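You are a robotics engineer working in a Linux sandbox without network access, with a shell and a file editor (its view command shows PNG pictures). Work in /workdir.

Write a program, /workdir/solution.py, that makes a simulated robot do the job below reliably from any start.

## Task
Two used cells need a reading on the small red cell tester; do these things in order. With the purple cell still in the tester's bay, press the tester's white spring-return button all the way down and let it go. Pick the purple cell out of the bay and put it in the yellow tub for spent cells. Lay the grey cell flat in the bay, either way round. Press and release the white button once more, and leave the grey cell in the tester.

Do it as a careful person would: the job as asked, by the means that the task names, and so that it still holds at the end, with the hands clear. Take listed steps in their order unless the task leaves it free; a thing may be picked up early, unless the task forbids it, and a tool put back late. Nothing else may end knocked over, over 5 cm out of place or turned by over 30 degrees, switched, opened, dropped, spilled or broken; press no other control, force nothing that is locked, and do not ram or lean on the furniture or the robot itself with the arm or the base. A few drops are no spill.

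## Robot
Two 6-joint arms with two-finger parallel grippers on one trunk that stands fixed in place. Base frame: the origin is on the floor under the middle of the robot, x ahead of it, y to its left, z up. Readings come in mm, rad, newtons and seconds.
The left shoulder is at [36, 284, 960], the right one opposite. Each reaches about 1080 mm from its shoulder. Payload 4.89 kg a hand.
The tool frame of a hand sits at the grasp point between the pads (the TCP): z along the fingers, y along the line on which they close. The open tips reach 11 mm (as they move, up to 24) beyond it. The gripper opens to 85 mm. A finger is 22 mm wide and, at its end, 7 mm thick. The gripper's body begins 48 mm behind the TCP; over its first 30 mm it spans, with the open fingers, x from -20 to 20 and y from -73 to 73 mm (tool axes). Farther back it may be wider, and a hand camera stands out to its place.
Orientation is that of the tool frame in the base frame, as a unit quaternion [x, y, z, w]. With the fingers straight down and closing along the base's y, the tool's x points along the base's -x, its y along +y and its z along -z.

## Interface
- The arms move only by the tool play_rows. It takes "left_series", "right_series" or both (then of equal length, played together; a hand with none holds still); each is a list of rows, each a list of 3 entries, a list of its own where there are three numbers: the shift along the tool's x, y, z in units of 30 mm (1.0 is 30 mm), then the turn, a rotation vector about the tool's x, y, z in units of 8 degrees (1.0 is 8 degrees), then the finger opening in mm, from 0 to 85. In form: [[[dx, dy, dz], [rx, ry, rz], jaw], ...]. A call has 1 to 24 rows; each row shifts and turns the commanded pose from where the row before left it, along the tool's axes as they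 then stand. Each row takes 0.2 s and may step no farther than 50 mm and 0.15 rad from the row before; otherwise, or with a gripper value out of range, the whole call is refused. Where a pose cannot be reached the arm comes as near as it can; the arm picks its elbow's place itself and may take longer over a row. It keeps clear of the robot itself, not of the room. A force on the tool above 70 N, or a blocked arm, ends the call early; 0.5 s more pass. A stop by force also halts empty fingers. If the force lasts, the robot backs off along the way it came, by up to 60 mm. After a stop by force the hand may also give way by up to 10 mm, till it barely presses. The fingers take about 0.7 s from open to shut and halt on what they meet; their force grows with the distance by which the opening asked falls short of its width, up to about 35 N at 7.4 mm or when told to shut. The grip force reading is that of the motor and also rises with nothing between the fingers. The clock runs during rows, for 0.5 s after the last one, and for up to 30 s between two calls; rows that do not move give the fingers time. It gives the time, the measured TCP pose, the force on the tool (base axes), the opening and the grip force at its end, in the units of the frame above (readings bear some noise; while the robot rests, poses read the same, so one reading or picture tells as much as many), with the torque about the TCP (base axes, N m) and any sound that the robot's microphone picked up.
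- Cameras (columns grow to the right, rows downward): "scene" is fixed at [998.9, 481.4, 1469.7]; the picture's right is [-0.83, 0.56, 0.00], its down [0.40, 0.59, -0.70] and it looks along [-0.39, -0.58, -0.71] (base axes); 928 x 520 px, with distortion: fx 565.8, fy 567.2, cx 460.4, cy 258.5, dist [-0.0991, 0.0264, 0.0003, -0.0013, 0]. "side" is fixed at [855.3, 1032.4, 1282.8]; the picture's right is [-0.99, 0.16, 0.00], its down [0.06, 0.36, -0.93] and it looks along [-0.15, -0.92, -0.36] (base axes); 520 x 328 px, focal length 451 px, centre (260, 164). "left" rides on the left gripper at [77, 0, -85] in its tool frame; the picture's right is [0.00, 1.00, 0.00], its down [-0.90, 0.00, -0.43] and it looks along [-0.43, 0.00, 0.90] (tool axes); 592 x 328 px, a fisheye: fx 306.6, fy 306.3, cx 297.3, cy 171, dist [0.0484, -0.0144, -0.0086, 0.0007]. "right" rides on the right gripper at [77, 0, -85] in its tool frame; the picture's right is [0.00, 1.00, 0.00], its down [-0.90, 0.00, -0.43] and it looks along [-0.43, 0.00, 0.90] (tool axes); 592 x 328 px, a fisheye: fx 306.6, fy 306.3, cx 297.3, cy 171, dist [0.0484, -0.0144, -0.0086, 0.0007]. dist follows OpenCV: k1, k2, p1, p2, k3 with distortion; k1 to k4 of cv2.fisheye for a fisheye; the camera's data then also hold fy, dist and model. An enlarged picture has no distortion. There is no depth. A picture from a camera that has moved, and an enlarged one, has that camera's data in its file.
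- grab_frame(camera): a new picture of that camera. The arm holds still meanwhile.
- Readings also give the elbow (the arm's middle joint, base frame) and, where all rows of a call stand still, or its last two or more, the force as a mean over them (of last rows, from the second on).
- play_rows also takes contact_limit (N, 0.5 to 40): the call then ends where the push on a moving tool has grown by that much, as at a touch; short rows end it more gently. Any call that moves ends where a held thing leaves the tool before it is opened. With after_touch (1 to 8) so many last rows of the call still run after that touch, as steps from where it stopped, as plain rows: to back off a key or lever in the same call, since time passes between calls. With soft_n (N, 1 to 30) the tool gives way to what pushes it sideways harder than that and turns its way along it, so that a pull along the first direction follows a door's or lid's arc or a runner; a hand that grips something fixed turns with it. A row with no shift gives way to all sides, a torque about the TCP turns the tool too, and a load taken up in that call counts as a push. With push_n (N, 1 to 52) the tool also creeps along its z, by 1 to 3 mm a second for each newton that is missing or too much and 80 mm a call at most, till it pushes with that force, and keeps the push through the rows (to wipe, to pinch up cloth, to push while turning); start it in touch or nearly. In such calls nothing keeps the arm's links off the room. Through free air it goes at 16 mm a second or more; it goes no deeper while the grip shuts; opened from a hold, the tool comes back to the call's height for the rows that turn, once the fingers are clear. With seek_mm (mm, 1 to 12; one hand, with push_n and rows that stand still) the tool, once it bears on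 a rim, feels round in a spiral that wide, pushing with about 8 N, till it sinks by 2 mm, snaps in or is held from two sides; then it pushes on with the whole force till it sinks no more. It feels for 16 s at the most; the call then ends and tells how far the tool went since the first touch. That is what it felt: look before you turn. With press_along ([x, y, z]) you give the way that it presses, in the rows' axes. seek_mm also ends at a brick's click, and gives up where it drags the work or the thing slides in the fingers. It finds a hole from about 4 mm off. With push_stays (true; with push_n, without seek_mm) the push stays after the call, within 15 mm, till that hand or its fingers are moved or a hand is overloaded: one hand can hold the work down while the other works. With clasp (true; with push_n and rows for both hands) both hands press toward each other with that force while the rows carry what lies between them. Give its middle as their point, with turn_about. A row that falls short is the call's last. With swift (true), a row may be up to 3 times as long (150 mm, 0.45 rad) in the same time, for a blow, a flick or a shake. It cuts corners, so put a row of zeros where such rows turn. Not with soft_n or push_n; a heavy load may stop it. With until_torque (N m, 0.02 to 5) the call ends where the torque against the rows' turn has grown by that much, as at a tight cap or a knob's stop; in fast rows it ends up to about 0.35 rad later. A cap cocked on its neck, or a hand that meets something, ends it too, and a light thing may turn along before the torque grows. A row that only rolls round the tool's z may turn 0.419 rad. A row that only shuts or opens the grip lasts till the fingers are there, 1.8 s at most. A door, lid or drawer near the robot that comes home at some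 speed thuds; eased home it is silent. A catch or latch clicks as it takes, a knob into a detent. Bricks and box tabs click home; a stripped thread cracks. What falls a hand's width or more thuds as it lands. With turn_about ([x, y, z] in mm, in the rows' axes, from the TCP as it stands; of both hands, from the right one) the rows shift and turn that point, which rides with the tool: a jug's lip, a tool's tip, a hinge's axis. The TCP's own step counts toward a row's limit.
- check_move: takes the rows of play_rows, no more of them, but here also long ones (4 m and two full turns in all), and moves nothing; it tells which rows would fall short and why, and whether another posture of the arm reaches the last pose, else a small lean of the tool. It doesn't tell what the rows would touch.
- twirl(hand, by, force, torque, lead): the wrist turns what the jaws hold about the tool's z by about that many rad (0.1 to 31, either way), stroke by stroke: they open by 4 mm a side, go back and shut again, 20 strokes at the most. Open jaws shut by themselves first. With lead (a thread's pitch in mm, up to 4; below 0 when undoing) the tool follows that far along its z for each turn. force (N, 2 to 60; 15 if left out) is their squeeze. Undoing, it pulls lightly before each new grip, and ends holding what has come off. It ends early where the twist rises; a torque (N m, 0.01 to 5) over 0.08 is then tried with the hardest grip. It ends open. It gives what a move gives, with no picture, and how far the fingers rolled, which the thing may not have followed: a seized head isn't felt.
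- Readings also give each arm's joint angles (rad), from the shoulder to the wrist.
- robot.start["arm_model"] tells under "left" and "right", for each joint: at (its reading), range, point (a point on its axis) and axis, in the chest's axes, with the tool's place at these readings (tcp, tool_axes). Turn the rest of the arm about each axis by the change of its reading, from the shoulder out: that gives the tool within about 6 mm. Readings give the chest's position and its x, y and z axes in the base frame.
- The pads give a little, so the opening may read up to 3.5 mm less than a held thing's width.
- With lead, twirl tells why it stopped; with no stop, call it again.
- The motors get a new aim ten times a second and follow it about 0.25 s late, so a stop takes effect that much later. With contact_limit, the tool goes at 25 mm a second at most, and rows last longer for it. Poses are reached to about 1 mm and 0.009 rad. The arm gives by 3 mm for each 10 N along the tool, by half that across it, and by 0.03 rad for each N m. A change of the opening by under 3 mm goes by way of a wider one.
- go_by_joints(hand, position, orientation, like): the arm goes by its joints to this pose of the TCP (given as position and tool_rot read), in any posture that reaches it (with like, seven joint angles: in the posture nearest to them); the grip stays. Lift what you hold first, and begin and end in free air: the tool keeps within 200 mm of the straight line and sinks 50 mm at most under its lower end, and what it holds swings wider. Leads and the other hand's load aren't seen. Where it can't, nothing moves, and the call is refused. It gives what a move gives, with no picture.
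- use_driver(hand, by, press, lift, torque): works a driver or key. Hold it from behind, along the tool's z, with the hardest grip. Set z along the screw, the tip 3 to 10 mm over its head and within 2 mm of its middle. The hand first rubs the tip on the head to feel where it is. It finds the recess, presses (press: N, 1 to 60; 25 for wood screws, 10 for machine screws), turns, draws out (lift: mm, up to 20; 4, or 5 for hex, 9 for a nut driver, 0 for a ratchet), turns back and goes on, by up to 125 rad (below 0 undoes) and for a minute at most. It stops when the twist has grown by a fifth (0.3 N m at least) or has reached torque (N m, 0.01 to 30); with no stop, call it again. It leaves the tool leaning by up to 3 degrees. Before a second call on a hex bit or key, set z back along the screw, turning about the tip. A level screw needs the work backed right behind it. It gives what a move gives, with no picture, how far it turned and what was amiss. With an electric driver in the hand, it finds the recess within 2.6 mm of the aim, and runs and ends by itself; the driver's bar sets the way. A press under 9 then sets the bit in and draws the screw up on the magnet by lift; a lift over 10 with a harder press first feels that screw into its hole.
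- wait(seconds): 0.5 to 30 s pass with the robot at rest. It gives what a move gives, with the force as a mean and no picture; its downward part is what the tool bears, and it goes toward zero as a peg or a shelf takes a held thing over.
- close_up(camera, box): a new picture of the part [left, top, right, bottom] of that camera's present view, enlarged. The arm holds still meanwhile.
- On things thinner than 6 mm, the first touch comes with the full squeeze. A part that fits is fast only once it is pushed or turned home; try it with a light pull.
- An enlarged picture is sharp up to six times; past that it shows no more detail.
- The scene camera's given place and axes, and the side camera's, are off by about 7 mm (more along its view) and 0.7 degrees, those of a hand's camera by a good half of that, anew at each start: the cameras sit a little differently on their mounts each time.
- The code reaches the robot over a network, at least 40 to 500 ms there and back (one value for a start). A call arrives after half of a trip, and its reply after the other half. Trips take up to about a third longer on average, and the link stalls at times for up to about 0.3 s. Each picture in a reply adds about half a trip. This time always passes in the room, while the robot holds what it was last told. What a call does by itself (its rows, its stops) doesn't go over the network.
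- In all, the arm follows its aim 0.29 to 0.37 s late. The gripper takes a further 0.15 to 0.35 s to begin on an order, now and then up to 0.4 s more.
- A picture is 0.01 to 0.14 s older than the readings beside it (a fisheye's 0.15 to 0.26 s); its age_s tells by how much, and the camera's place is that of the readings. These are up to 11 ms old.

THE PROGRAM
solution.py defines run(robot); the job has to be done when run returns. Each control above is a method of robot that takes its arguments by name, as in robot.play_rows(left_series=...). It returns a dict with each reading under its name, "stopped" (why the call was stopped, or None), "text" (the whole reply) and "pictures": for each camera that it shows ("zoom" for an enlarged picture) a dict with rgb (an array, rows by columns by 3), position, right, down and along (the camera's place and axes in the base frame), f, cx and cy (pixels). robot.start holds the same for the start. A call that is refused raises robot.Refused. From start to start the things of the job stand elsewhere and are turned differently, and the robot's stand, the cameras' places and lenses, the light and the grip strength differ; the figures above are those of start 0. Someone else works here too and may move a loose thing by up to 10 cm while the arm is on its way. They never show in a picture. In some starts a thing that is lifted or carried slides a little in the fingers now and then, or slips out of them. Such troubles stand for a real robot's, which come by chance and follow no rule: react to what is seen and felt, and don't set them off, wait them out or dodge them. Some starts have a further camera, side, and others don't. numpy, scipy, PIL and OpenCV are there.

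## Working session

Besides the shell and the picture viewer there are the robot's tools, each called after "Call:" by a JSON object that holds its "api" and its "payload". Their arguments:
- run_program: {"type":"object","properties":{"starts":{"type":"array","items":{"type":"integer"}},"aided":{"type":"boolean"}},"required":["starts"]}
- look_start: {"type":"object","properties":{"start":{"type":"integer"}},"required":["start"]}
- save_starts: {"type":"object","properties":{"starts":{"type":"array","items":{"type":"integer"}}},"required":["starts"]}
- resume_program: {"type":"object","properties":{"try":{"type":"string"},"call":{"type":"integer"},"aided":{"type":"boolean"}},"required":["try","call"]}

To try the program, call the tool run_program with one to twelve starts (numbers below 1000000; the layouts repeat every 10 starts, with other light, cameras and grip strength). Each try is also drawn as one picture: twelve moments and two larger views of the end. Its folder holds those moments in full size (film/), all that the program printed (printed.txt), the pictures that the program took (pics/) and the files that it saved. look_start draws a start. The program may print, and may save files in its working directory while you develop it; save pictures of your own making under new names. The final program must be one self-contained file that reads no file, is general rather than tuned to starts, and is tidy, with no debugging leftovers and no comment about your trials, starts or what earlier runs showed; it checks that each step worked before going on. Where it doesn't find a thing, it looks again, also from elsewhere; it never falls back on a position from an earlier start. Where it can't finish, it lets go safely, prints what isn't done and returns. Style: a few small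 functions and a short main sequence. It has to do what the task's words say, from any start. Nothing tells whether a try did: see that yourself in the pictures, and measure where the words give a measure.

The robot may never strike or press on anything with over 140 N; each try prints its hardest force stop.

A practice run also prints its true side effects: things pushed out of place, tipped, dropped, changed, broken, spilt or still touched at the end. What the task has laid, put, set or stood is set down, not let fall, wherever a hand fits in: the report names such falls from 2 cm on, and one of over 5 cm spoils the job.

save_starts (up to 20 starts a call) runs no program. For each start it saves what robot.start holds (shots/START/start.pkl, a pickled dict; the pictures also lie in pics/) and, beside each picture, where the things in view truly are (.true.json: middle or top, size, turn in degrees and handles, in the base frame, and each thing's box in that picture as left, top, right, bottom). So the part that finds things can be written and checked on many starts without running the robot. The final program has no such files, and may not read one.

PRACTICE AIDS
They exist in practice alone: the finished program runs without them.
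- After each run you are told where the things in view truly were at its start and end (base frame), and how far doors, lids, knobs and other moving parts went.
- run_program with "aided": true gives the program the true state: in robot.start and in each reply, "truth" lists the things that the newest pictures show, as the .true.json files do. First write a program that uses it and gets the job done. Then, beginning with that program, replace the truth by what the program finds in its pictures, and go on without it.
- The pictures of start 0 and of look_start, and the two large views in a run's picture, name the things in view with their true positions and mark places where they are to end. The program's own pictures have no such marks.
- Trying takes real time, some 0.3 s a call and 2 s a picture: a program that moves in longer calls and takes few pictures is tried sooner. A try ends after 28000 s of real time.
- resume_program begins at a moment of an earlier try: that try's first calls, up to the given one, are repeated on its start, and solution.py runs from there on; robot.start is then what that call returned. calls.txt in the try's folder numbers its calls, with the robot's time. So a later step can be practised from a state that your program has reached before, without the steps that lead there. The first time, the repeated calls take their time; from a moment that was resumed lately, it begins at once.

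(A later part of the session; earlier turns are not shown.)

Call:
{"api": "run_program", "payload": {"starts": [0,3], "aided": true}}

```text
start 0: the program ran to its end; ended at 234 s after 135 calls; force stops 0; side effects: none; picture: runs/008_start0/film.png
truly, at the start (base frame, mm): cell tester test button middle [863.0, -67.0, 773.0], slid to -0.0 (shut 0.0, open 2.0); used purple alkaline cell middle [912.0, -50.0, 776.0], turned -90.0 degrees; spent cell tub top [784.0, 186.0, 752.0], turned 108.0 degrees; used grey alkaline cell middle [832.0, -333.0, 757.0], turned 126.0 degrees; cell tester bay top [912.0, -50.0, 762.0], turned -90.0 degrees; spent cell tub middle [784.0, 186.0, 775.0], turned 108.0 degrees; spent alkaline cell middle [793.0, 189.0, 759.0], turned 108.0 degrees; spent alkaline cell middle [808.0, 194.0, 759.0], turned 108.0 degrees
truly, at the end (base frame, mm): cell tester test button middle [863.0, -67.0, 773.0], slid to -0.0 (shut 0.0, open 2.0); used purple alkaline cell middle [775.0, 183.0, 767.0], turned 18.0 degrees; spent cell tub top [784.0, 186.0, 752.0], turned 108.0 degrees; used grey alkaline cell middle [913.0, -50.0, 776.0], turned 180.0 degrees; cell tester bay top [912.0, -50.0, 762.0], turned -90.0 degrees; spent cell tub middle [784.0, 186.0, 775.0], turned 108.0 degrees; spent alkaline cell middle [793.0, 189.0, 759.0], turned 108.0 degrees; spent alkaline cell middle [808.0, 194.0, 759.0], turned 108.0 degrees
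truly, parts that move: cell tester test button slides from 0 (shut) to 2 (open) mm: -0 at the start, -0 to 2.3 on the way, -0 at the end; speed knob turns from 0 (shut) to 270 (open) degrees: 0 at the start, 0 to 0 on the way, 0 at the end; fan rig shaft turns from 0 (shut) to 360 (open) degrees: 0 at the start, 0 to 0 on the way, 0 at the end; fan rig switch slides from 0 (shut) to 8 (open) mm: 0 at the start, 0 to 0 on the way, 0 at the end; contact leaf slides from 0 (shut) to 3 (open) mm: -0 at the start, -0 to -0 on the way, -0 at the end; remote right key slides from 0 (shut) to 0 (open) mm: -0 at the start, -0 to -0 on the way, -0 at the end; parts scale tare button slides from 0 (shut) to 2 (open) mm: -0 at the start, -0 to -0 on the way, -0 at the end; top pedestal drawer slides from 0 (shut) to 455 (open) mm: 0 at the start, 0 to 0 on the way, 0 at the end
 [-0.3 -0.1 11.6] F [-0.5  0.   1.2] w 0.2 slack 55 stopped in row 9 (right hand): the force on the tool changed by as much as  
   rel [0, 0, -5] [924.2 -50.4 785.3] F [-1.81  0.02  7.97] None None
      truth tester [900.0, -50.0, 763.0] -90.0 0 | ct lea [887.0, -50.0, 770.0]  -0.0 | grey a [915.0, -50.0, 776.0] 180.0 17 | purple [775.0, 183.0, 767.0] 18.0 20
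   rel [-2, 0, -0.3] [922.8 -50.5 784.7] F [1.12 0.41 7.7 ] None None
      truth tester [900.0, -50.0, 763.0] -90.0 0 | ct lea [887.0, -50.0, 770.0]  -0.0 | grey a [915.0, -50.0, 776.0] 180.0 17 | purple [775.0, 183.0, 767.0] 18.0 20
   rel [-2, 0, -0.3] [920.5 -51.  784.5] F [0.07 0.14 7.2 ] None None
      truth tester [900.0, -50.0, 763.0] -90.0 0 | ct lea [887.0, -50.0, 770.0]  -0.0 | grey a [914.0, -50.0, 776.0] 180.0 16 | purple [775.0, 183.0, 767.0] 18.0 20
   rel [-2, 0, -0.3] [918.8 -50.9 784. ] F [1.08 0.6  6.51] None None
      truth tester [900.0, -50.0, 763.0] -90.0 0 | ct lea [887.0, -50.0, 770.0]  -0.0 | grey a [913.0, -50.0, 776.0] 180.0 16 | purple [775.0, 183.0, 767.0] 18.0 20
   rel [-2, 0, -0.3] [917.2 -51.  783.4] F [ 0.69 -0.4   6.75] None None
      truth tester [900.0, -50.0, 763.0] -90.0 0 | ct lea [887.0, -50.0, 770.0]  -0.0 | grey a [913.0, -50.0, 776.0] 180.0 16 | purple [775.0, 183.0, 767.0] 18.0 20
   rel [-2, 0, -0.3] [915.  -51.2 782.8] F [1.06 0.14 7.36] None None
      truth tester [900.0, -50.0, 763.0] -90.0 0 | ct lea [887.0, -50.0, 770.0]  -0.0 | grey a [913.0, -50.0, 776.0] 180.0 16 | purple [775.0, 183.0, 767.0] 18.0 20
 221.1 r home      nib [914.9 -50.7 782.9] err [-0.2  0.4 12.1] F [-0.7 -0.2  2.6] w 0.2 slack 64 stopped in row 10 (right hand): the force on the tool changed by as much as 
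 222.4 r rise      nib [914.3 -50.8 829.5] err [-0.6  0.  -0.5] F [ 0.6  0.5 -0.4] w 0.2 slack 60  
 223.6 r over      nib [864.5 -66.  830.3] err [1.5 1.1 0.3] F [-0.1 -0.2  0.5] w 0.2 slack 72  
 225.4 r button    nib [862.  -68.2 783.3] err [-0.9 -1.1  0.3] F [ 0.4 -0.1  0.2] w 0.2 slack 78  
 228.6 r button    nib [861.9 -67.2 774.4] err [-0.9 -0.2  5.4] F [0.7 0.6 1.7] w 0.2 slack 79 stopped in row 12 (right hand): the force on the tool changed by as much as [('heard', 'click')]
 229.8 r rise      nib [862.1 -67.8 828.9] err [ 0.2 -0.6 -1.1] F [-0.2 -0.4  0.3] w 0.2 slack 71  
 233.5 r           nib [ 593.5 -279.  1018.5] err [-0.3  0.   0.6] F [-1.5 -0.2  0.9] w 84.6 slack 273  
      truth grey a [913.0, -50.0, 776.0] 180.0 16 | purple [775.0, 183.0, 767.0] 18.0 20

start 3: the program ran to its end; ended at 232 s after 135 calls; force stops 0; side effects: none; picture: runs/008_start3/film.png
truly, at the start (base frame, mm): cell tester test button middle [913.0, -17.0, 773.0], slid to -0.0 (shut 0.0, open 2.0); used purple alkaline cell middle [962.0, 0.0, 776.0], turned -90.0 degrees; spent cell tub top [805.0, 203.0, 752.0], turned -103.0 degrees; used grey alkaline cell middle [829.0, -83.0, 757.0], turned -21.0 degrees; cell tester bay top [962.0, 0.0, 762.0], turned -90.0 degrees; spent alkaline cell middle [781.0, 208.0, 759.0], turned -103.0 degrees; spent cell tub middle [805.0, 203.0, 775.0], turned -103.0 degrees; spent alkaline cell middle [796.0, 205.0, 759.0], turned -103.0 degrees
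truly, at the end (base frame, mm): cell tester test button middle [913.0, -17.0, 773.0], slid to -0.0 (shut 0.0, open 2.0); used purple alkaline cell middle [810.0, 202.0, 768.0], turned -14.0 degrees; spent cell tub top [805.0, 203.0, 752.0], turned -103.0 degrees; used grey alkaline cell middle [965.0, 1.0, 776.0], turned 1.0 degrees; cell tester bay top [962.0, 0.0, 762.0], turned -90.0 degrees; spent alkaline cell middle [781.0, 208.0, 759.0], turned -103.0 degrees; spent cell tub middle [805.0, 203.0, 775.0], turned -103.0 degrees; spent alkaline cell middle [796.0, 205.0, 759.0], turned -103.0 degrees
truly, parts that move: cell tester test button slides from 0 (shut) to 2 (open) mm: -0 at the start, -0 to 2.3 on the way, -0 at the end; speed knob turns from 0 (shut) to 270 (open) degrees: 0 at the start, 0 to 0 on the way, 0 at the end; fan rig switch slides from 0 (shut) to 8 (open) mm: 0 at the start, 0 to 0 on the way, 0 at the end; fan rig shaft turns from 0 (shut) to 360 (open) degrees: 0 at the start, 0 to 0 on the way, 0 at the end; contact leaf slides from 0 (shut) to 3 (open) mm: -0 at the start, -0 to -0 on the way, -0 at the end
h     nib [974.    0.3 785.4] err [-0.   0.3 11.4] F [-0.7  0.5  0.7] w 0.0 slack 20 stopped in row 9 (right hand): the force on the tool changed by as much as  
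   rel [0, 0, -5] [974.4   1.3 785.3] F [-0.96 -0.82  7.63] None None
      truth tester [950.0, 0.0, 763.0] -90.0 0 | ct lea [937.0, 0.0, 770.0]  -0.0 | grey a [965.0, 1.0, 776.0] 1.0 17 | purple [810.0, 202.0, 768.0] -14.0 32
   rel [-2, 0, -0.3] [973.    0.8 785.1] F [-0.03 -0.44  7.13] None None
      truth tester [950.0, 0.0, 763.0] -90.0 0 | ct lea [937.0, 0.0, 770.0]  -0.0 | grey a [965.0, 1.0, 776.0] 1.0 17 | purple [810.0, 202.0, 768.0] -14.0 32
   rel [-2, 0, -0.3] [971.3   0.3 784.5] F [ 0.88 -0.04  6.15] None None
      truth tester [950.0, 0.0, 763.0] -90.0 0 | ct lea [937.0, 0.0, 770.0]  -0.0 | grey a [965.0, 1.0, 776.0] 1.0 17 | purple [810.0, 202.0, 768.0] -14.0 32
   rel [-2, 0, -0.3] [969.4   0.6 783.9] F [ 0.61 -0.57  7.46] None None
      truth tester [950.0, 0.0, 763.0] -90.0 0 | ct lea [937.0, 0.0, 770.0]  -0.0 | grey a [965.0, 1.0, 776.0] 1.0 17 | purple [810.0, 202.0, 768.0] -14.0 32
   rel [-2, 0, -0.3] [967.    0.7 783.1] F [ 0.09 -0.75  6.07] None None
      truth tester [950.0, 0.0, 763.0] -90.0 0 | ct lea [937.0, 0.0, 770.0]  -0.0 | grey a [965.0, 1.0, 776.0] 1.0 17 | purple [810.0, 202.0, 768.0] -14.0 32
   rel [-2, 0, -0.3] [965.2   0.6 782.7] F [ 0.55 -0.25  5.65] None None
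      truth tester [950.0, 0.0, 763.0] -90.0 0 | ct lea [937.0, 0.0, 770.0]  -0.0 | grey a [965.0, 1.0, 776.0] 1.0 17 | purple [810.0, 202.0, 768.0] -14.0 32
 218.6 r home      nib [964.9   1.1 782.8] err [-0.5  0.5 12. ] F [-0.2 -0.5  1.7] w 0.0 slack 29 stopped in row 10 (right hand): the force on the tool changed by as much as 
 219.8 r rise      nib [964.7  -0.2 828.1] err [ 0.2 -1.2 -1.8] F [ 0.  -0.1  0. ] w 0.0 slack 28  
 221.2 r over      nib [913.1 -15.9 830.8] err [-0.2  1.   0.9] F [ 0.2  0.  -0.8] w 0.0 slack 26  
 223.0 r button    nib [913.  -16.8 783.5] err [0.1 0.2 0.5] F [ 0.6  0.  -0.5] w 0.0 slack 31  
 226.3 r button    nib [913.  -16.7 774.3] err [0.1 0.3 5.3] F [-0.3  0.6  1.5] w 0.0 slack 32 stopped in row 13 (right hand): the force on the tool changed by as much as [('heard', 'click')]
 227.7 r rise      nib [912.8 -17.2 829.2] err [-0.3 -0.5 -0.8] F [-0.3 -1.   0.1] w 0.0 slack 24  
 231.7 r           nib [ 527.3 -185.8 1014.6] err [-0.6  0.1  0.6] F [-0.7 -0.8 -0.5] w 85.2 slack 300  
      truth grey a [965.0, 1.0, 776.0] 1.0 16 | purple [810.0, 202.0, 768.0] -14.0 32
```

```bash
cd /workdir; for d in runs/008_start0 runs/009_start3; do echo == $d; sed -n '/^grey/,$p' $d/printed.txt | cut -c1-175 | grep -v "view\|rise\|over  "; done
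```

```text
== runs/008_start0
grey [-54.  10.   0.]
 106.8 r pre       nib [ 831.5 -333.4  771.4] err [-0.4 -0.3 -0.1] F [ 1.4 -0.4  0.5] w 25.9 slack 165  
      truth tester [900.0, -50.0, 763.0] -90.0 0 | grey a [832.0, -333.0, 757.0] 126.0 0 | purple [775.0, 183.0, 767.0] 18.0 20
 109.7 r down      nib [ 832.  -333.4  753. ] err [ 0.1 -0.3 -0.5] F [ 0.3 -0.9 -0.1] w 25.9 slack 167  
 111.6 r grip 0 [ 831.9 -333.3  752.8] [ 0.21 -0.11  0.26] 13.9 34.6
 113.2 r lift      nib [ 832.4 -333.1  778. ] err [ 0.4 -0.1 -0.5] F [-0.2 -0.5  0.1] w 13.9 slack 164  
      truth tester [900.0, -50.0, 763.0] -90.0 0 | grey a [833.0, -333.0, 783.0] 125.0 1 | purple [775.0, 183.0, 767.0] 18.0 20
 119.2 r bay       nib [917.6 -50.4 791.3] err [-1.4 -0.5 -0.7] F [ 0.5 -0.3 -0.4] w 13.9 slack 39  
      truth tester [900.0, -50.0, 763.0] -90.0 0 | ct lea [887.0, -50.0, 770.0]  -0.0 | grey a [917.0, -50.0, 796.0] 180.0 5 | purple [775.0, 183.0, 767.0] 18.0 20
 120.5 r bay       nib [919.2 -50.1 784. ] err [ 0.6 -0.1 -0. ] F [ 0.6 -0.3 -0.4] w 13.9 slack 40  
 123.3 r lay       nib [920.4 -49.3 776.3] err [1.7 0.7 6.3] F [-0.7  1.   9.2] w 13.9 slack 41  
      truth tester [900.0, -50.0, 763.0] -90.0 0 | ct lea [887.0, -50.0, 770.0]  -0.0 | grey a [920.0, -49.0, 781.0] -180.0 6 | purple [775.0, 183.0, 767.0] 18.0 20
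 126.2 r grip 24 [920.3 -49.4 776.4] [0.2  0.17 0.25] 24.0 0.1
      truth tester [900.0, -50.0, 763.0] -90.0 0 | ct lea [887.0, -50.0, 770.0]  -0.0 | grey a [919.0, -49.0, 777.0] 180.0 18 | purple [775.0, 183.0, 767.0] 18.0 20
 138.2 r seat      nib [928.1 -50.7 792. ] err [ 0.  -0.6 -0. ] F [0.5 0.1 0.1] w 0.0 slack 50  
 140.4 r touch     nib [928.6 -50.7 786.6] err [ 0.5 -0.6 12.6] F [-1.1  1.7  0.9] w 0.0 slack 51 stopped in row 7 (right hand): the force on the tool changed by as much as  
   rel [0, 0, -5] [928.7 -50.4 786.5] F [-1.19 -0.32  6.13] None None
      truth tester [900.0, -50.0, 763.0] -90.0 0 | ct lea [887.0, -50.0, 770.0]  -0.0 | grey a [919.0, -49.0, 777.0] 180.0 18 | purple [775.0, 183.0, 767.0] 18.0 20
   rel [-2, 0, -0.3] [928.  -50.6 786.3] F [0.73 0.24 7.88] None None
      truth tester [900.0, -50.0, 763.0] -90.0 0 | ct lea [887.0, -50.0, 770.0]  -0.0 | grey a [919.0, -49.0, 776.0] 180.0 18 | purple [775.0, 183.0, 767.0] 18.0 20
   rel [-2, 0, -0.3] [925.8 -50.5 785.4] F [ 0.85 -0.17  7.23] None None
      truth tester [900.0, -50.0, 763.0] -90.0 0 | ct lea [887.0, -50.0, 770.0]  -0.0 | grey a [918.0, -50.0, 776.0] 180.0 18 | purple [775.0, 183.0, 767.0] 18.0 20
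   rel [-2, 0, -0.3] [922.6 -50.5 784.6] F [0.6  0.23 6.87] None None
      truth tester [900.0, -50.0, 763.0] -90.0 0 | ct lea [887.0, -50.0, 770.0]  -0.0 | grey a [918.0, -50.0, 776.0] 180.0 18 | purple [775.0, 183.0, 767.0] 18.0 20
   rel [-2, 0, -0.3] [921.  -50.6 784.1] F [0.67 0.15 5.63] None None
      truth tester [900.0, -50.0, 763.0] -90.0 0 | ct lea [887.0, -50.0, 770.0]  -0.0 | grey a [917.0, -50.0, 776.0] 180.0 17 | purple [775.0, 183.0, 767.0] 18.0 20
   rel [-2, 0, -0.3] [918.6 -50.6 783.6] F [ 0.49 -0.32  5.75] None None
      truth tester [900.0, -50.0, 763.0] -90.0 0 | ct lea [887.0, -50.0, 770.0]  -0.0 | grey a [917.0, -50.0, 776.0] 180.0 17 | purple [775.0, 183.0, 767.0] 18.0 20
   rel [-2, 0, -0.3] [916.7 -50.6 782.7] F [0.84 0.32 6.34] None None
      truth tester [900.0, -50.0, 763.0] -90.0 0 | ct lea [887.0, -50.0, 770.0]  -0.0 | grey a [917.0, -50.0, 776.0] 180.0 17 | purple [775.0, 183.0, 767.0] 18.0 20
   rel [-2, 0, -0.3] [914.3 -51.  782.2] F [1.   0.56 6.46] None None
      truth tester [900.0, -50.0, 763.0] -90.0 0 | ct lea [887.0, -50.0, 770.0]  -0.0 | grey a [917.0, -50.0, 776.0] 180.0 17 | purple [775.0, 183.0, 767.0] 18.0 20
 160.2 r home      nib [914.4 -51.  782.2] err [-0.1  0.  12. ] F [-0.1  0.8  3.2] w 0.0 slack 65 stopped in row 10 (right hand): the force on the tool changed by as much as 
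      truth tester [900.0, -50.0, 763.0] -90.0 0 | ct lea [887.0, -50.0, 770.0]  -0.0 | grey a [917.0, -50.0, 776.0] 180.0 17 | purple [775.0, 183.0, 767.0] 18.0 20
 171.6 r seat      nib [926.2 -49.8 791.2] err [ 0.1  0.2 -0.8] F [-0.3 -0.4  0.1] w 0.1 slack 52  
 174.0 r touch     nib [925.6 -50.4 785.8] err [-0.5 -0.4 11.8] F [ 0.5 -0.1  1.2] w 0.1 slack 53 stopped in row 8 (right hand): the force on the tool changed by as much as  
   rel [0, 0, -5] [925.8 -50.4 785.6] F [-0.72 -0.52  6.32] None None
      truth tester [900.0, -50.0, 763.0] -90.0 0 | ct lea [887.0, -50.0, 770.0]  -0.0 | grey a [917.0, -50.0, 776.0] 180.0 17 | purple [775.0, 183.0, 767.0] 18.0 20
   rel [-2, 0, -0.3] [924.8 -50.6 785.4] F [1.02 0.17 7.48] None None
      truth tester [900.0, -50.0, 763.0] -90.0 0 | ct lea [887.0, -50.0, 770.0]  -0.0 | grey a [916.0, -50.0, 776.0] 180.0 17 | purple [775.0, 183.0, 767.0] 18.0 20
   rel [-2, 0, -0.3] [922.7 -49.8 784.7] F [ 0.55 -0.95  6.93] None None
      truth tester [900.0, -50.0, 763.0] -90.0 0 | ct lea [887.0, -50.0, 770.0]  -0.0 | grey a [916.0, -49.0, 776.0] 180.0 17 | purple [775.0, 183.0, 767.0] 18.0 20
   rel [-2, 0, -0.3] [920.  -50.  784.2] F [ 0.51 -0.27  6.57] None None
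      truth tester [900.0, -50.0, 763.0] -90.0 0 | ct lea [887.0, -50.0, 770.0]  -0.0 | grey a [916.0, -49.0, 776.0] 180.0 17 | purple [775.0, 183.0, 767.0] 18.0 20
   rel [-2, 0, -0.3] [918.1 -49.9 783.6] F [ 0.89 -0.79  6.84] None None
      truth tester [900.0, -50.0, 763.0] -90.0 0 | ct lea [887.0, -50.0, 770.0]  -0.0 | grey a [915.0, -49.0, 776.0] 180.0 17 | purple [775.0, 183.0, 767.0] 18.0 20
   rel [-2, 0, -0.3] [917.2 -49.9 783.2] F [ 0.61 -0.44  6.1 ] None None
      truth tester [900.0, -50.0, 763.0] -90.0 0 | ct lea [887.0, -50.0, 770.0]  -0.0 | grey a [915.0, -49.0, 776.0] 180.0 17 | purple [775.0, 183.0, 767.0] 18.0 20
   rel [-2, 0, -0.3] [914.5 -49.8 782.4] F [ 0.35 -0.44  6.04] None None
      truth tester [900.0, -50.0, 763.0] -90.0 0 | ct lea [887.0, -50.0, 770.0]  -0.0 | grey a [915.0, -49.0, 776.0] 180.0 17 | purple [775.0, 183.0, 767.0] 18.0 20
 191.6 r home      nib [914.1 -49.9 782.4] err [-0.3 -0.1 12. ] F [-0.5  0.4  2.5] w 0.1 slack 65 stopped in row 9 (right hand): the force on the tool changed by as much as  
      truth tester [900.0, -50.0, 763.0] -90.0 0 | ct lea [887.0, -50.0, 770.0]  -0.0 | grey a [915.0, -50.0, 776.0] 180.0 17 | purple [775.0, 183.0, 767.0] 18.0 20
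 202.8 r seat      nib [924.6 -49.  791.2] err [ 0.5  1.  -0.8] F [0.  0.  0.4] w 0.2 slack 54  
 205.2 r touch     nib [923.8 -50.1 785.6] err [-0.3 -0.1 11.6] F [-0.5  0.   1.2] w 0.2 slack 55 stopped in row 9 (right hand): the force on the tool changed by as much as  
   rel [0, 0, -5] [924.2 -50.4 785.3] F [-1.81  0.02  7.97] None None
      truth tester [900.0, -50.0, 763.0] -90.0 0 | ct lea [887.0, -50.0, 770.0]  -0.0 | grey a [915.0, -50.0, 776.0] 180.0 17 | purple [775.0, 183.0, 767.0] 18.0 20
   rel [-2, 0, -0.3] [922.8 -50.5 784.7] F [1.12 0.41 7.7 ] None None
      truth tester [900.0, -50.0, 763.0] -90.0 0 | ct lea [887.0, -50.0, 770.0]  -0.0 | grey a [915.0, -50.0, 776.0] 180.0 17 | purple [775.0, 183.0, 767.0] 18.0 20
   rel [-2, 0, -0.3] [920.5 -51.  784.5] F [0.07 0.14 7.2 ] None None
      truth tester [900.0, -50.0, 763.0] -90.0 0 | ct lea [887.0, -50.0, 770.0]  -0.0 | grey a [914.0, -50.0, 776.0] 180.0 16 | purple [775.0, 183.0, 767.0] 18.0 20
   rel [-2, 0, -0.3] [918.8 -50.9 784. ] F [1.08 0.6  6.51] None None
      truth tester [900.0, -50.0, 763.0] -90.0 0 | ct lea [887.0, -50.0, 770.0]  -0.0 | grey a [913.0, -50.0, 776.0] 180.0 16 | purple [775.0, 183.0, 767.0] 18.0 20
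   rel [-2, 0, -0.3] [917.2 -51.  783.4] F [ 0.69 -0.4   6.75] None None
      truth tester [900.0, -50.0, 763.0] -90.0 0 | ct lea [887.0, -50.0, 770.0]  -0.0 | grey a [913.0, -50.0, 776.0] 180.0 16 | purple [775.0, 183.0, 767.0] 18.0 20
   rel [-2, 0, -0.3] [915.  -51.2 782.8] F [1.06 0.14 7.36] None None
      truth tester [900.0, -50.0, 763.0] -90.0 0 | ct lea [887.0, -50.0, 770.0]  -0.0 | grey a [913.0, -50.0, 776.0] 180.0 16 | purple [775.0, 183.0, 767.0] 18.0 20
 221.1 r home      nib [914.9 -50.7 782.9] err [-0.2  0.4 12.1] F [-0.7 -0.2  2.6] w 0.2 slack 64 stopped in row 10 (right hand): the force on the tool changed by as much as 
 225.4 r button    nib [862.  -68.2 783.3] err [-0.9 -1.1  0.3] F [ 0.4 -0.1  0.2] w 0.2 slack 78  
 228.6 r button    nib [861.9 -67.2 774.4] err [-0.9 -0.2  5.4] F [0.7 0.6 1.7] w 0.2 slack 79 stopped in row 12 (right hand): the force on the tool changed by as much as [('h
 233.5 r           nib [ 593.5 -279.  1018.5] err [-0.3  0.   0.6] F [-1.5 -0.2  0.9] w 84.6 slack 273  
      truth grey a [913.0, -50.0, 776.0] 180.0 16 | purple [775.0, 183.0, 767.0] 18.0 20
== runs/009_start3sed: can't read runs/009_start3/printed.txt: No such file or directory
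```

```bash
cd /workdir; ls; cat aided.py
```

```text
X.pkl
aided.py
dump.py
exp0.py
kin.py
lib0.py
m1.py
m2.py
m3.py
pics
reach.py
runs
sheet.py
shots
solution.py
start0
import itertools, pickle
import numpy as np, cv2
np.set_printoptions(suppress=True)
from scipy.spatial.transform import Rotation

UP = np.array([0., 0., 1.])
FLIP = np.diag([-1., 1., -1.])
CAMERA = np.array([77., 0., -84.5])
CAMERA_AXES = np.array([[0, 1, 0], [-0.9028, 0, -0.4301], [-0.4301, 0, 0.9028]]).T
LOG = []

def spin(v): return Rotation.from_rotvec(v).as_matrix()
def heading(yaw): return np.array([np.cos(yaw), np.sin(yaw), 0.])
def attitude(yaw, lean=0., bank=0.):
    return Rotation.from_euler('ZXY', [yaw, bank, np.pi - lean]).as_matrix()
def split(R):
    axis = np.cross(-UP, R[:, 2]); s = np.linalg.norm(axis)
    tilt = axis * (np.arctan2(s, -R[2, 2]) / max(s, 1e-9))
    y = (spin(-tilt) @ R)[:, 1]
    return np.r_[tilt[:2], np.arctan2(-y[0], y[1])]
def join(a): return spin([a[0], a[1], 0]) @ spin(a[2] * UP) @ FLIP
def nib(R):
    return R @ [11 * np.clip(-R[2, 0] / 0.05, -1, 1), 0, 24.2]

def project(pic, P):
    d = np.asarray(P, float) - pic['position']
    x, y, z = d @ pic['right'], d @ pic['down'], d @ pic['along']
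    if pic.get('model') == 'fisheye':
        r = np.hypot(x, y) + 1e-9; t = np.arctan2(r, z)
        s = t * np.polyval([*pic['dist'][::-1], 1], t * t) / r
    else:
        k = pic.get('dist', [0, 0])
        s = np.polyval([k[1], k[0], 1], (x * x + y * y) / z ** 2) / z
    return np.stack([pic['cx'] + pic['f'] * x * s, pic['cy'] + pic.get('fy', pic['f']) * y * s], -1)

class Hand:
    def __init__(self, robot, side):
        self.robot, self.side, self.jaw = robot, side, 85.
        self.sign = 1 if side == 'right' else -1
        self.base = np.array([60., -420. * self.sign, 960.])
        self.note(robot.start)
        self.home = self.p.copy()
        self.lens = robot.start['pictures'][side]
    def note(self, r):
        g = lambda n: r[f'{self.side}_{n}']
        self.p, self.R = np.array(g('position')), Rotation.from_quat(g('tool_rot')).as_matrix()
        self.opening = g('opening'); self.force = np.array(r.get(f'{self.side}_mean force', g('contact_force')))
        self.r = r
        return r
    def slack(self, p, R):
        w = p - 242 * R[:, 2] - self.base
        n = heading(np.arctan2(w[1], w[0]) + np.pi / 2 - self.sign * np.arcsin(134 / np.hypot(*w[:2])))
        u = np.cross(R[:, 2], n)
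        return 817 - np.linalg.norm(w - 100 * u / np.linalg.norm(u) - 134 * self.sign * n)
    def move(self, p, R=None, jaw=None, step=30., hold=0, tag='', **options):
        R = self.R if R is None else R
        self.jaw = self.jaw if jaw is None else jaw
        a, b = split(self.R), split(R)
        n = int(max(np.linalg.norm(p - self.p) / step, np.linalg.norm(b - a) / min(0.12, step / 50)) + 1)
        turns = [join(a + (b - a) * i / n) for i in range(n + 1)]
        rows = [[(A.T @ (p - self.p) / n / 30).tolist(), (Rotation.from_matrix(A.T @ B).as_rotvec(degrees=True) / 8).tolist(), self.jaw] for A, B in zip(turns, turns[1:])]
        rows += [[[0, 0, 0], [0, 0, 0], self.jaw]] * hold
        for i in range(0, len(rows), 24):
            r = self.note(self.robot.play_rows(**{self.side + '_series': rows[i:i + 24]}, **options))
            if r['stopped']: break
        extra = [(k, v) for k, v in r.items() if not k.startswith(('left_', 'right_', 'chest')) and k not in ('stopped', 'text', 'clock', 'pictures', 'truth') and 'allow' not in k and 'stopped in' not in k]
        print(f"{r['clock']:6.1f} {self.side[0]} {tag:9s} nib", (self.p + nib(self.R)).round(1), 'err', (self.p - p).round(1), 'F', self.force.round(1), 'w', self.opening, 'slack %.0f' % self.slack(p, R), (r['stopped'] or '')[:75], extra or '')
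        return r['stopped']
    def grip(self, jaw):
        self.jaw = jaw
        r = self.note(self.robot.play_rows(**{self.side + '_series': [[[0, 0, 0], [0, 0, 0], jaw]] * 3}))
        print(f"{r['clock']:6.1f} {self.side[0]} grip {jaw}", (self.p + nib(self.R)).round(1), self.force, self.opening, r[self.side + '_gripper_force'])
    def shot(self, target, radius, tag):
        C = self.R @ CAMERA_AXES
        cam = dict(self.lens, position=self.p + self.R @ CAMERA, right=C[:, 0], down=C[:, 1], along=C[:, 2])
        u, v = project(cam, target); h = cam['f'] * radius / np.linalg.norm(target - cam['position'])
        box = [int(max(u - h, 0)), int(max(v - h, 0)), int(min(u + h, 592)), int(min(v + h, 328))]
        r = self.robot.close_up(camera=self.side, box=box)
        LOG.append(dict(tag=tag, side=self.side, p=self.p, R=self.R, w=self.opening, pic=r['pictures']['zoom'], truth=r.get('truth'), target=target))
        return r
    def view(self, target, twist, tilt, distance=190, tag=''):
        out = np.arctan2(*(target - self.base)[1::-1])
        for t in np.radians(np.arange(tilt, 50, 3)):
            R = join([*(t * heading(out - np.pi / 2))[:2], np.radians(twist)])
            p = target - R @ (CAMERA + distance * CAMERA_AXES[:, 2])
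            if self.slack(p, R) > 15: break
        self.move(p, R, tag='view', hold=2)
        return self.shot(target, 75, tag)
    def rise(self, z=830, **kw):
        p = self.p + UP * (z - (self.p + nib(self.R))[2])
        while self.slack(p, self.R) < 8: p = p - 3 * heading(np.arctan2(*(p - self.base)[1::-1]))
        return self.move(p, tag='rise', **kw)
    def over(self, point, R, z=830, **kw):
        p = np.r_[point[:2], z] - nib(R)
        while self.slack(p, R) < 8: p = p - 3 * heading(np.arctan2(*(p - self.base)[1::-1]))
        return self.move(p, R, tag='over', **kw)
    def to(self, point, R=None, **kw):
        R = self.R if R is None else R
        return self.move(point - nib(R), R, **kw)
    def fits(self, point, R):
        return min(self.slack(point - nib(R) + dz * UP, R) for dz in (0, 25)) > 12

KNOWN = {}
def truth(robot, r=None):
    r = r or robot.grab_frame(camera='scene')
    for t in r['truth']:
        KNOWN[t['name'] + ('top' if 'top' in t else '')] = t
    return KNOWN
def show(r):
    print('      truth', ' | '.join(f"{t['name'][5:11]} {t.get('centre')} {t.get('yaw', '')} {t.get('tilt', t.get('now'))}" for t in sorted(r['truth'], key=lambda t: t['name']) if any(k in t['name'] for k in ('purple', 'grey', 'leaf')) or t['name'] == 'cell tester'))
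def scene(robot, tag, target=None):
    r = robot.grab_frame(camera='scene')
    LOG.append(dict(tag=tag, side='scene', pic=r['pictures']['scene'], truth=r.get('truth')))
    truth(robot, r)
    if target is not None:
        u, v = project(r['pictures']['scene'], target)
        r = robot.close_up(camera='scene', box=[int(max(u - 75, 0)), int(max(v - 43, 0)), int(min(u + 75, 928)), int(min(v + 43, 520))])
        LOG.append(dict(tag=tag + '_zoom', side='scene', pic=r['pictures']['zoom'], truth=r.get('truth')))
    show(r)

def press(hand, point, tag, yaw=0., limit=6):
    R = next(R for R in (attitude(yaw, np.radians(l)) for l in range(10, 46, 5)) if hand.fits(point, R))
    hand.over(point, R, jaw=0)
    hand.to(point + 6 * UP, R, step=10, tag=tag)
    hand.to(point - 8 * UP, R, step=1.2, contact_limit=limit, tag=tag)
    hand.rise()

def grasp(hand, c, yaw, lean, bank, depth=4.):
    R = attitude(yaw, lean, bank)
    down = attitude(yaw, 0, bank)[:, 2]
    point = c + depth * down
    hand.over(point - 30 * down, R, jaw=26)
    hand.to(point - 18 * down, R, step=10, tag='pre')
    show(hand.shot(c, 50, 'pregrasp'))
    hand.to(point, R, step=2, contact_limit=3, tag='down')
    hand.grip(0)
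    hand.to(point + 25 * UP, R, step=8, tag='lift')
    show(hand.shot(hand.p + hand.R @ [10, 0, 20], 40, 'held'))

def run(robot):
    try: job(robot)
    finally: pickle.dump(LOG, open('log.pkl', 'wb'))

def job(robot):
    L, Rt = Hand(robot, 'left'), Hand(robot, 'right')
    K = truth(robot, robot.start)
    bay = np.array(K['cell tester baytop']['top'])
    button = bay + [-49, -17, 15]
    scene(robot, 'start', np.array(K['used grey alkaline cell']['centre']))
    for twist, tilt in ((0, 5), (110, 15), (-110, 35)):
        L.view(bay + [-12, 0, 11], twist, tilt, tag='tester')
    bay = np.array(truth(robot)['cell tester baytop']['top']); button = bay + [-49, -17, 15]
    press(L, button, 'button')
    L.jaw = 85.
    truth(robot, L.view(bay + [0, 0, 11], -120, 20, tag='purple'))
    c = np.array(K['used purple alkaline cell']['centre']) - 0.3 * UP
    opts = sorted(itertools.product(range(10, 36, 5), range(0, 31, 5)), key=lambda o: o[0] + 2.5 * o[1])
    lean, bank = np.radians(next(o for o in opts if L.fits(c - 4 * UP, attitude(-np.pi / 2, *np.radians(o)))))
    print('purple lean, bank', np.degrees([lean, bank]))
    grasp(L, c, -np.pi / 2, lean, bank)
    L.rise()
    scene(robot, 'tub')
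    tub = np.array(K['spent cell tubtop']['top'])
    truth(robot, L.view(tub + 30 * UP, -100, 15, 220, tag='tub'))
    tub = np.array(K['spent cell tubtop']['top'])
    yaws = (np.radians(K['spent cell tubtop']['yaw']) + np.arange(4) * np.pi / 2 + np.pi) % (2 * np.pi) - np.pi
    yaw = max(yaws, key=lambda y: L.slack(tub, attitude(y, lean)))
    R = attitude(yaw, lean)
    spot = tub + 2 * heading(yaw)
    L.over(spot, R)
    L.to(spot + 58 * UP, R, step=10, tag='tub')
    show(L.shot(tub + 45 * UP, 70, 'overtub'))
    L.to(spot + 12 * UP, R, step=3, contact_limit=2, tag='tub')
    show(L.shot(L.p + L.R @ [0, 0, 20], 70, 'intub'))
    L.grip(22)
    L.rise(step=10)
    show(L.view(tub + 10 * UP, -120, 20, 220, tag='tubdone'))
    L.move(L.home, FLIP, jaw=85)

    scene(robot, 'grey')
    g = K['used grey alkaline cell']; c = np.array(g['centre'])
    H = Rt
    for twist, tilt in ((0, 5), (110, 15), (-110, 35)):
        H.view(bay + [-12, 0, 11], twist, tilt, tag='empty')
    H.view(c, -120, 20, tag='grey')
    truth(robot, H.view(c, 0, 5, tag='grey'))
    g = K['used grey alkaline cell']; c = np.array(g['centre'])
    yaws = (np.radians(g['yaw']) + np.arange(2) * np.pi + np.pi) % (2 * np.pi) - np.pi
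    opts = sorted(itertools.product(yaws, np.radians(range(10, 41, 5)), np.radians([0, -5, 5, -10, 10])), key=lambda o: o[1] + 3 * abs(o[2]) + 0.01 * abs(o[0]))
    yaw, lean, bank = next(o for o in opts if H.fits(c - 4 * UP, attitude(*o)) and H.fits(bay + [-2, 0, 7], attitude(0, o[1])))
    print('grey', np.degrees([yaw, lean, bank]))
    grasp(H, c, yaw, lean, bank, 3.5)
    H.rise()
    R = attitude(0, lean + np.radians(5))
    H.over(bay, R)
    H.to(bay + [7, 0, 30], R, step=10, tag='bay')
    r = H.shot(bay + [-10, 0, 20], 70, 'overbay'); show(r); truth(robot, r)
    bay = np.array(K['cell tester baytop']['top'])
    off = (H.p + nib(H.R))[0] - K['used grey alkaline cell']['centre'][0]
    H.to(bay + [6 + off, 0, 22], R, step=10, tag='bay')
    H.to(bay + [6 + off, 0, 8], R, step=1.5, contact_limit=10, tag='lay')
    show(H.shot(bay + [-10, 0, 10], 50, 'inbay'))
    H.grip(24)
    H.rise(step=10, jaw=24.)
    for attempt in range(3):
        H.jaw = 85.
        r = H.view(bay + [0, 0, 11], 100, 20, tag='laid'); show(r); truth(robot, r)
        bay = np.array(K['cell tester baytop']['top']); g = K['used grey alkaline cell']
        if g['centre'][2] < 770.5: break
        gap = g['centre'][0] - bay[0]
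        point = np.array([min(g['centre'][0] + 9, bay[0] + 17), bay[1], 786])
        R = next(R for R in (attitude(0, np.radians(l)) for l in range(20, 46, 5)) if H.fits(point, R))
        H.over(point, R, jaw=0)
        H.to(point + 6 * UP, R, step=10, tag='seat')
        H.to(point - 12 * UP, R, step=1.2, contact_limit=3, tag='touch')
        n = H.p + nib(H.R)
        def rel(d):
            k = int(np.linalg.norm(d) / 1.0) + 1
            rows = [[(H.R.T @ np.array(d) / k / 30).tolist(), [0, 0, 0], 0]] * k + [[[0, 0, 0], [0, 0, 0], 0]] * 2
            r = H.note(robot.play_rows(right_series=rows))
            print('   rel', d, (H.p + nib(H.R)).round(1), 'F', H.force, r['stopped'], r.get('heard'))
            show(robot.grab_frame(camera='right'))
        rel([0, 0, -5])
        for i in range(int((gap + 6) / 2) + 1): rel([-2, 0, -0.3])
        H.to(H.p + nib(H.R) - 12 * UP, step=1.2, contact_limit=12, tag='home')
        H.rise()
    button = bay + [-49, -17, 15]
    press(H, button, 'button')
    H.move(H.home, FLIP, jaw=85)
    scene(robot, 'end', bay)
```

```bash
cd /workdir; cat sheet.py; ls runs; cat runs/007_start3/printed.txt | tail -60
```

```text
import pickle,sys,cv2,numpy as np
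def sheet(ims,out,cols=4,size=440,labels=None,gamma=0.75):
    T=[]
    for k,im in enumerate(ims):
        s=size/max(im.shape[:2]);im=cv2.resize(im,None,fx=s,fy=s,interpolation=cv2.INTER_AREA if s<1 else cv2.INTER_CUBIC)
        t=np.zeros((size,size,3),np.uint8);t[:im.shape[0],:im.shape[1]]=(255*(im[:size,:size]/255.)**gamma)
        if labels: cv2.putText(t,str(labels[k]),(4,14),0,0.5,(255,255,0))
        T.append(t)
    while len(T)%cols:T.append(T[0]*0)
    cv2.imwrite(out,np.vstack([np.hstack(T[i:i+cols]) for i in range(0,len(T),cols)])[...,::-1])
if __name__=='__main__':
    L=pickle.load(open(sys.argv[1]+'/log.pkl','rb'))
    tags=sys.argv[2:]
    L=[(i,l) for i,l in enumerate(L) if not tags or l['tag'] in tags]
    sheet([l['pic']['rgb'] for i,l in L],'pics/a.png',cols=6 if len(L)>12 else 4,size=300 if len(L)>12 else 400,labels=[f"{i} {l['tag']}" for i,l in L])
002_start0
003_start0
004_start0
005_start0
006_start3
007_start3
008_start0
008_start3
 113.9 r           nib [969.6  -0.2 782.2] err [ 0.6 -0.2  0.2] F [ 0.3 -0.8 -0.1] w 14.0 slack 47  
 116.4 r           nib [967.2  -0.2 774.6] err [ 0.2 -0.2 -0.4] F [ 0.2 -0.6 -0.3] w 14.0 slack 49  
rel [0, 0, -2] [967.2  -0.1 773.9] F [-0.12 -0.26  2.12] [-0.02, -0.07, 0.01] None None
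      truth [('grey alkaline cell', [966.0, 0.0, 777.0], 0.0, 14, None), ('contact leaf', [937.0, 0.0, 770.0], None, None, -0.0), ('cell tester', [950.0, 0.0, 763.0], -90.0, 0, None)]
rel [0, 0, -2] [967.1   0.3 772.9] F [ 0.01 -0.46  3.78] [0.0, -0.07, -0.03] None None
      truth [('grey alkaline cell', [966.0, 0.0, 776.0], 0.0, 17, None), ('contact leaf', [937.0, 0.0, 770.0], None, None, -0.0), ('cell tester', [950.0, 0.0, 763.0], -90.0, 0, None)]
rel [-1.2, 0, -0.4] [966.2   0.3 772.8] F [ 0.96 -0.41  4.16] [-0.01, 0.02, 0.0] None None
      truth [('grey alkaline cell', [965.0, 0.0, 776.0], 0.0, 17, None), ('contact leaf', [937.0, 0.0, 770.0], None, None, -0.0), ('cell tester', [950.0, 0.0, 763.0], -90.0, 0, None)]
rel [-1.2, 0, -0.4] [965.5   0.5 772.7] F [ 0.81 -0.23  4.25] [0.0, 0.0, 0.03] None None
      truth [('grey alkaline cell', [964.0, 0.0, 776.0], 0.0, 16, None), ('contact leaf', [937.0, 0.0, 770.0], None, None, -0.0), ('cell tester', [950.0, 0.0, 763.0], -90.0, 0, None)]
rel [-1.2, 0, -0.4] [964.4  -0.1 772.4] F [1.81 0.27 5.49] [0.02, -0.02, 0.0] None None
      truth [('grey alkaline cell', [963.0, 0.0, 776.0], 0.0, 16, None), ('contact leaf', [937.0, 0.0, 770.0], None, None, -0.0), ('cell tester', [950.0, 0.0, 763.0], -90.0, 0, None)]
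rel [-1.2, 0, -0.4] [963.6  -0.1 772.3] F [3.7  0.96 5.14] [0.0, -0.07, 0.02] None None
      truth [('grey alkaline cell', [963.0, 0.0, 776.0], 0.0, 16, None), ('contact leaf', [937.0, 0.0, 770.0], None, None, 0.4), ('cell tester', [950.0, 0.0, 763.0], -90.0, 0, None)]
rel [-1.2, 0, -0.4] [962.7  -0.1 772.5] F [ 3.45 -0.07  4.9 ] [0.02, -0.07, 0.05] None None
      truth [('grey alkaline cell', [962.0, 0.0, 776.0], 0.0, 16, None), ('contact leaf', [936.0, 0.0, 770.0], None, None, 0.6), ('cell tester', [949.0, 0.0, 763.0], -90.0, 0, None)]
rel [-1.2, 0, -0.4] [961.4  -0.3 771.9] F [ 2.89 -0.79  6.44] [-0.05, -0.01, 0.0] None None
      truth [('grey alkaline cell', [961.0, 0.0, 775.0], 0.0, 15, None), ('contact leaf', [935.0, 0.0, 770.0], None, None, 1.2), ('cell tester', [948.0, 0.0, 763.0], -90.0, 0, None)]
rel [-1.2, 0, 0] [959.5  -0.4 769.3] F [ 1.79 -0.63  2.72] [-0.06, -0.01, 0.02] None None
      truth [('grey alkaline cell', [959.0, 0.0, 773.0], 0.0, 9, None), ('contact leaf', [932.0, 0.0, 770.0], None, None, 1.9), ('cell tester', [947.0, 0.0, 763.0], -90.0, 0, None)]
rel [-1.2, 0, 0] [958.5   0.3 768.5] F [ 2.55 -0.86  2.54] [-0.04, -0.02, 0.02] None None
      truth [('grey alkaline cell', [958.0, 0.0, 772.0], 0.0, 7, None), ('contact leaf', [931.0, 0.0, 770.0], None, None, 1.8), ('cell tester', [946.0, 0.0, 763.0], -90.0, 0, None)]
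rel [-1.2, 0, 0] [956.4   0.6 768.2] F [ 1.02 -0.29  1.12] [-0.03, 0.02, -0.01] None None
      truth [('grey alkaline cell', [956.0, 0.0, 772.0], 0.0, 7, None), ('contact leaf', [929.0, 0.0, 770.0], None, None, 1.8), ('cell tester', [944.0, 0.0, 763.0], -90.0, 0, None)]
      truth [('grey alkaline cell', [956.0, 0.0, 772.0], 0.0, 7, None), ('contact leaf', [929.0, 0.0, 770.0], None, None, 1.8), ('cell tester', [944.0, 0.0, 763.0], -90.0, 0, None)]
```

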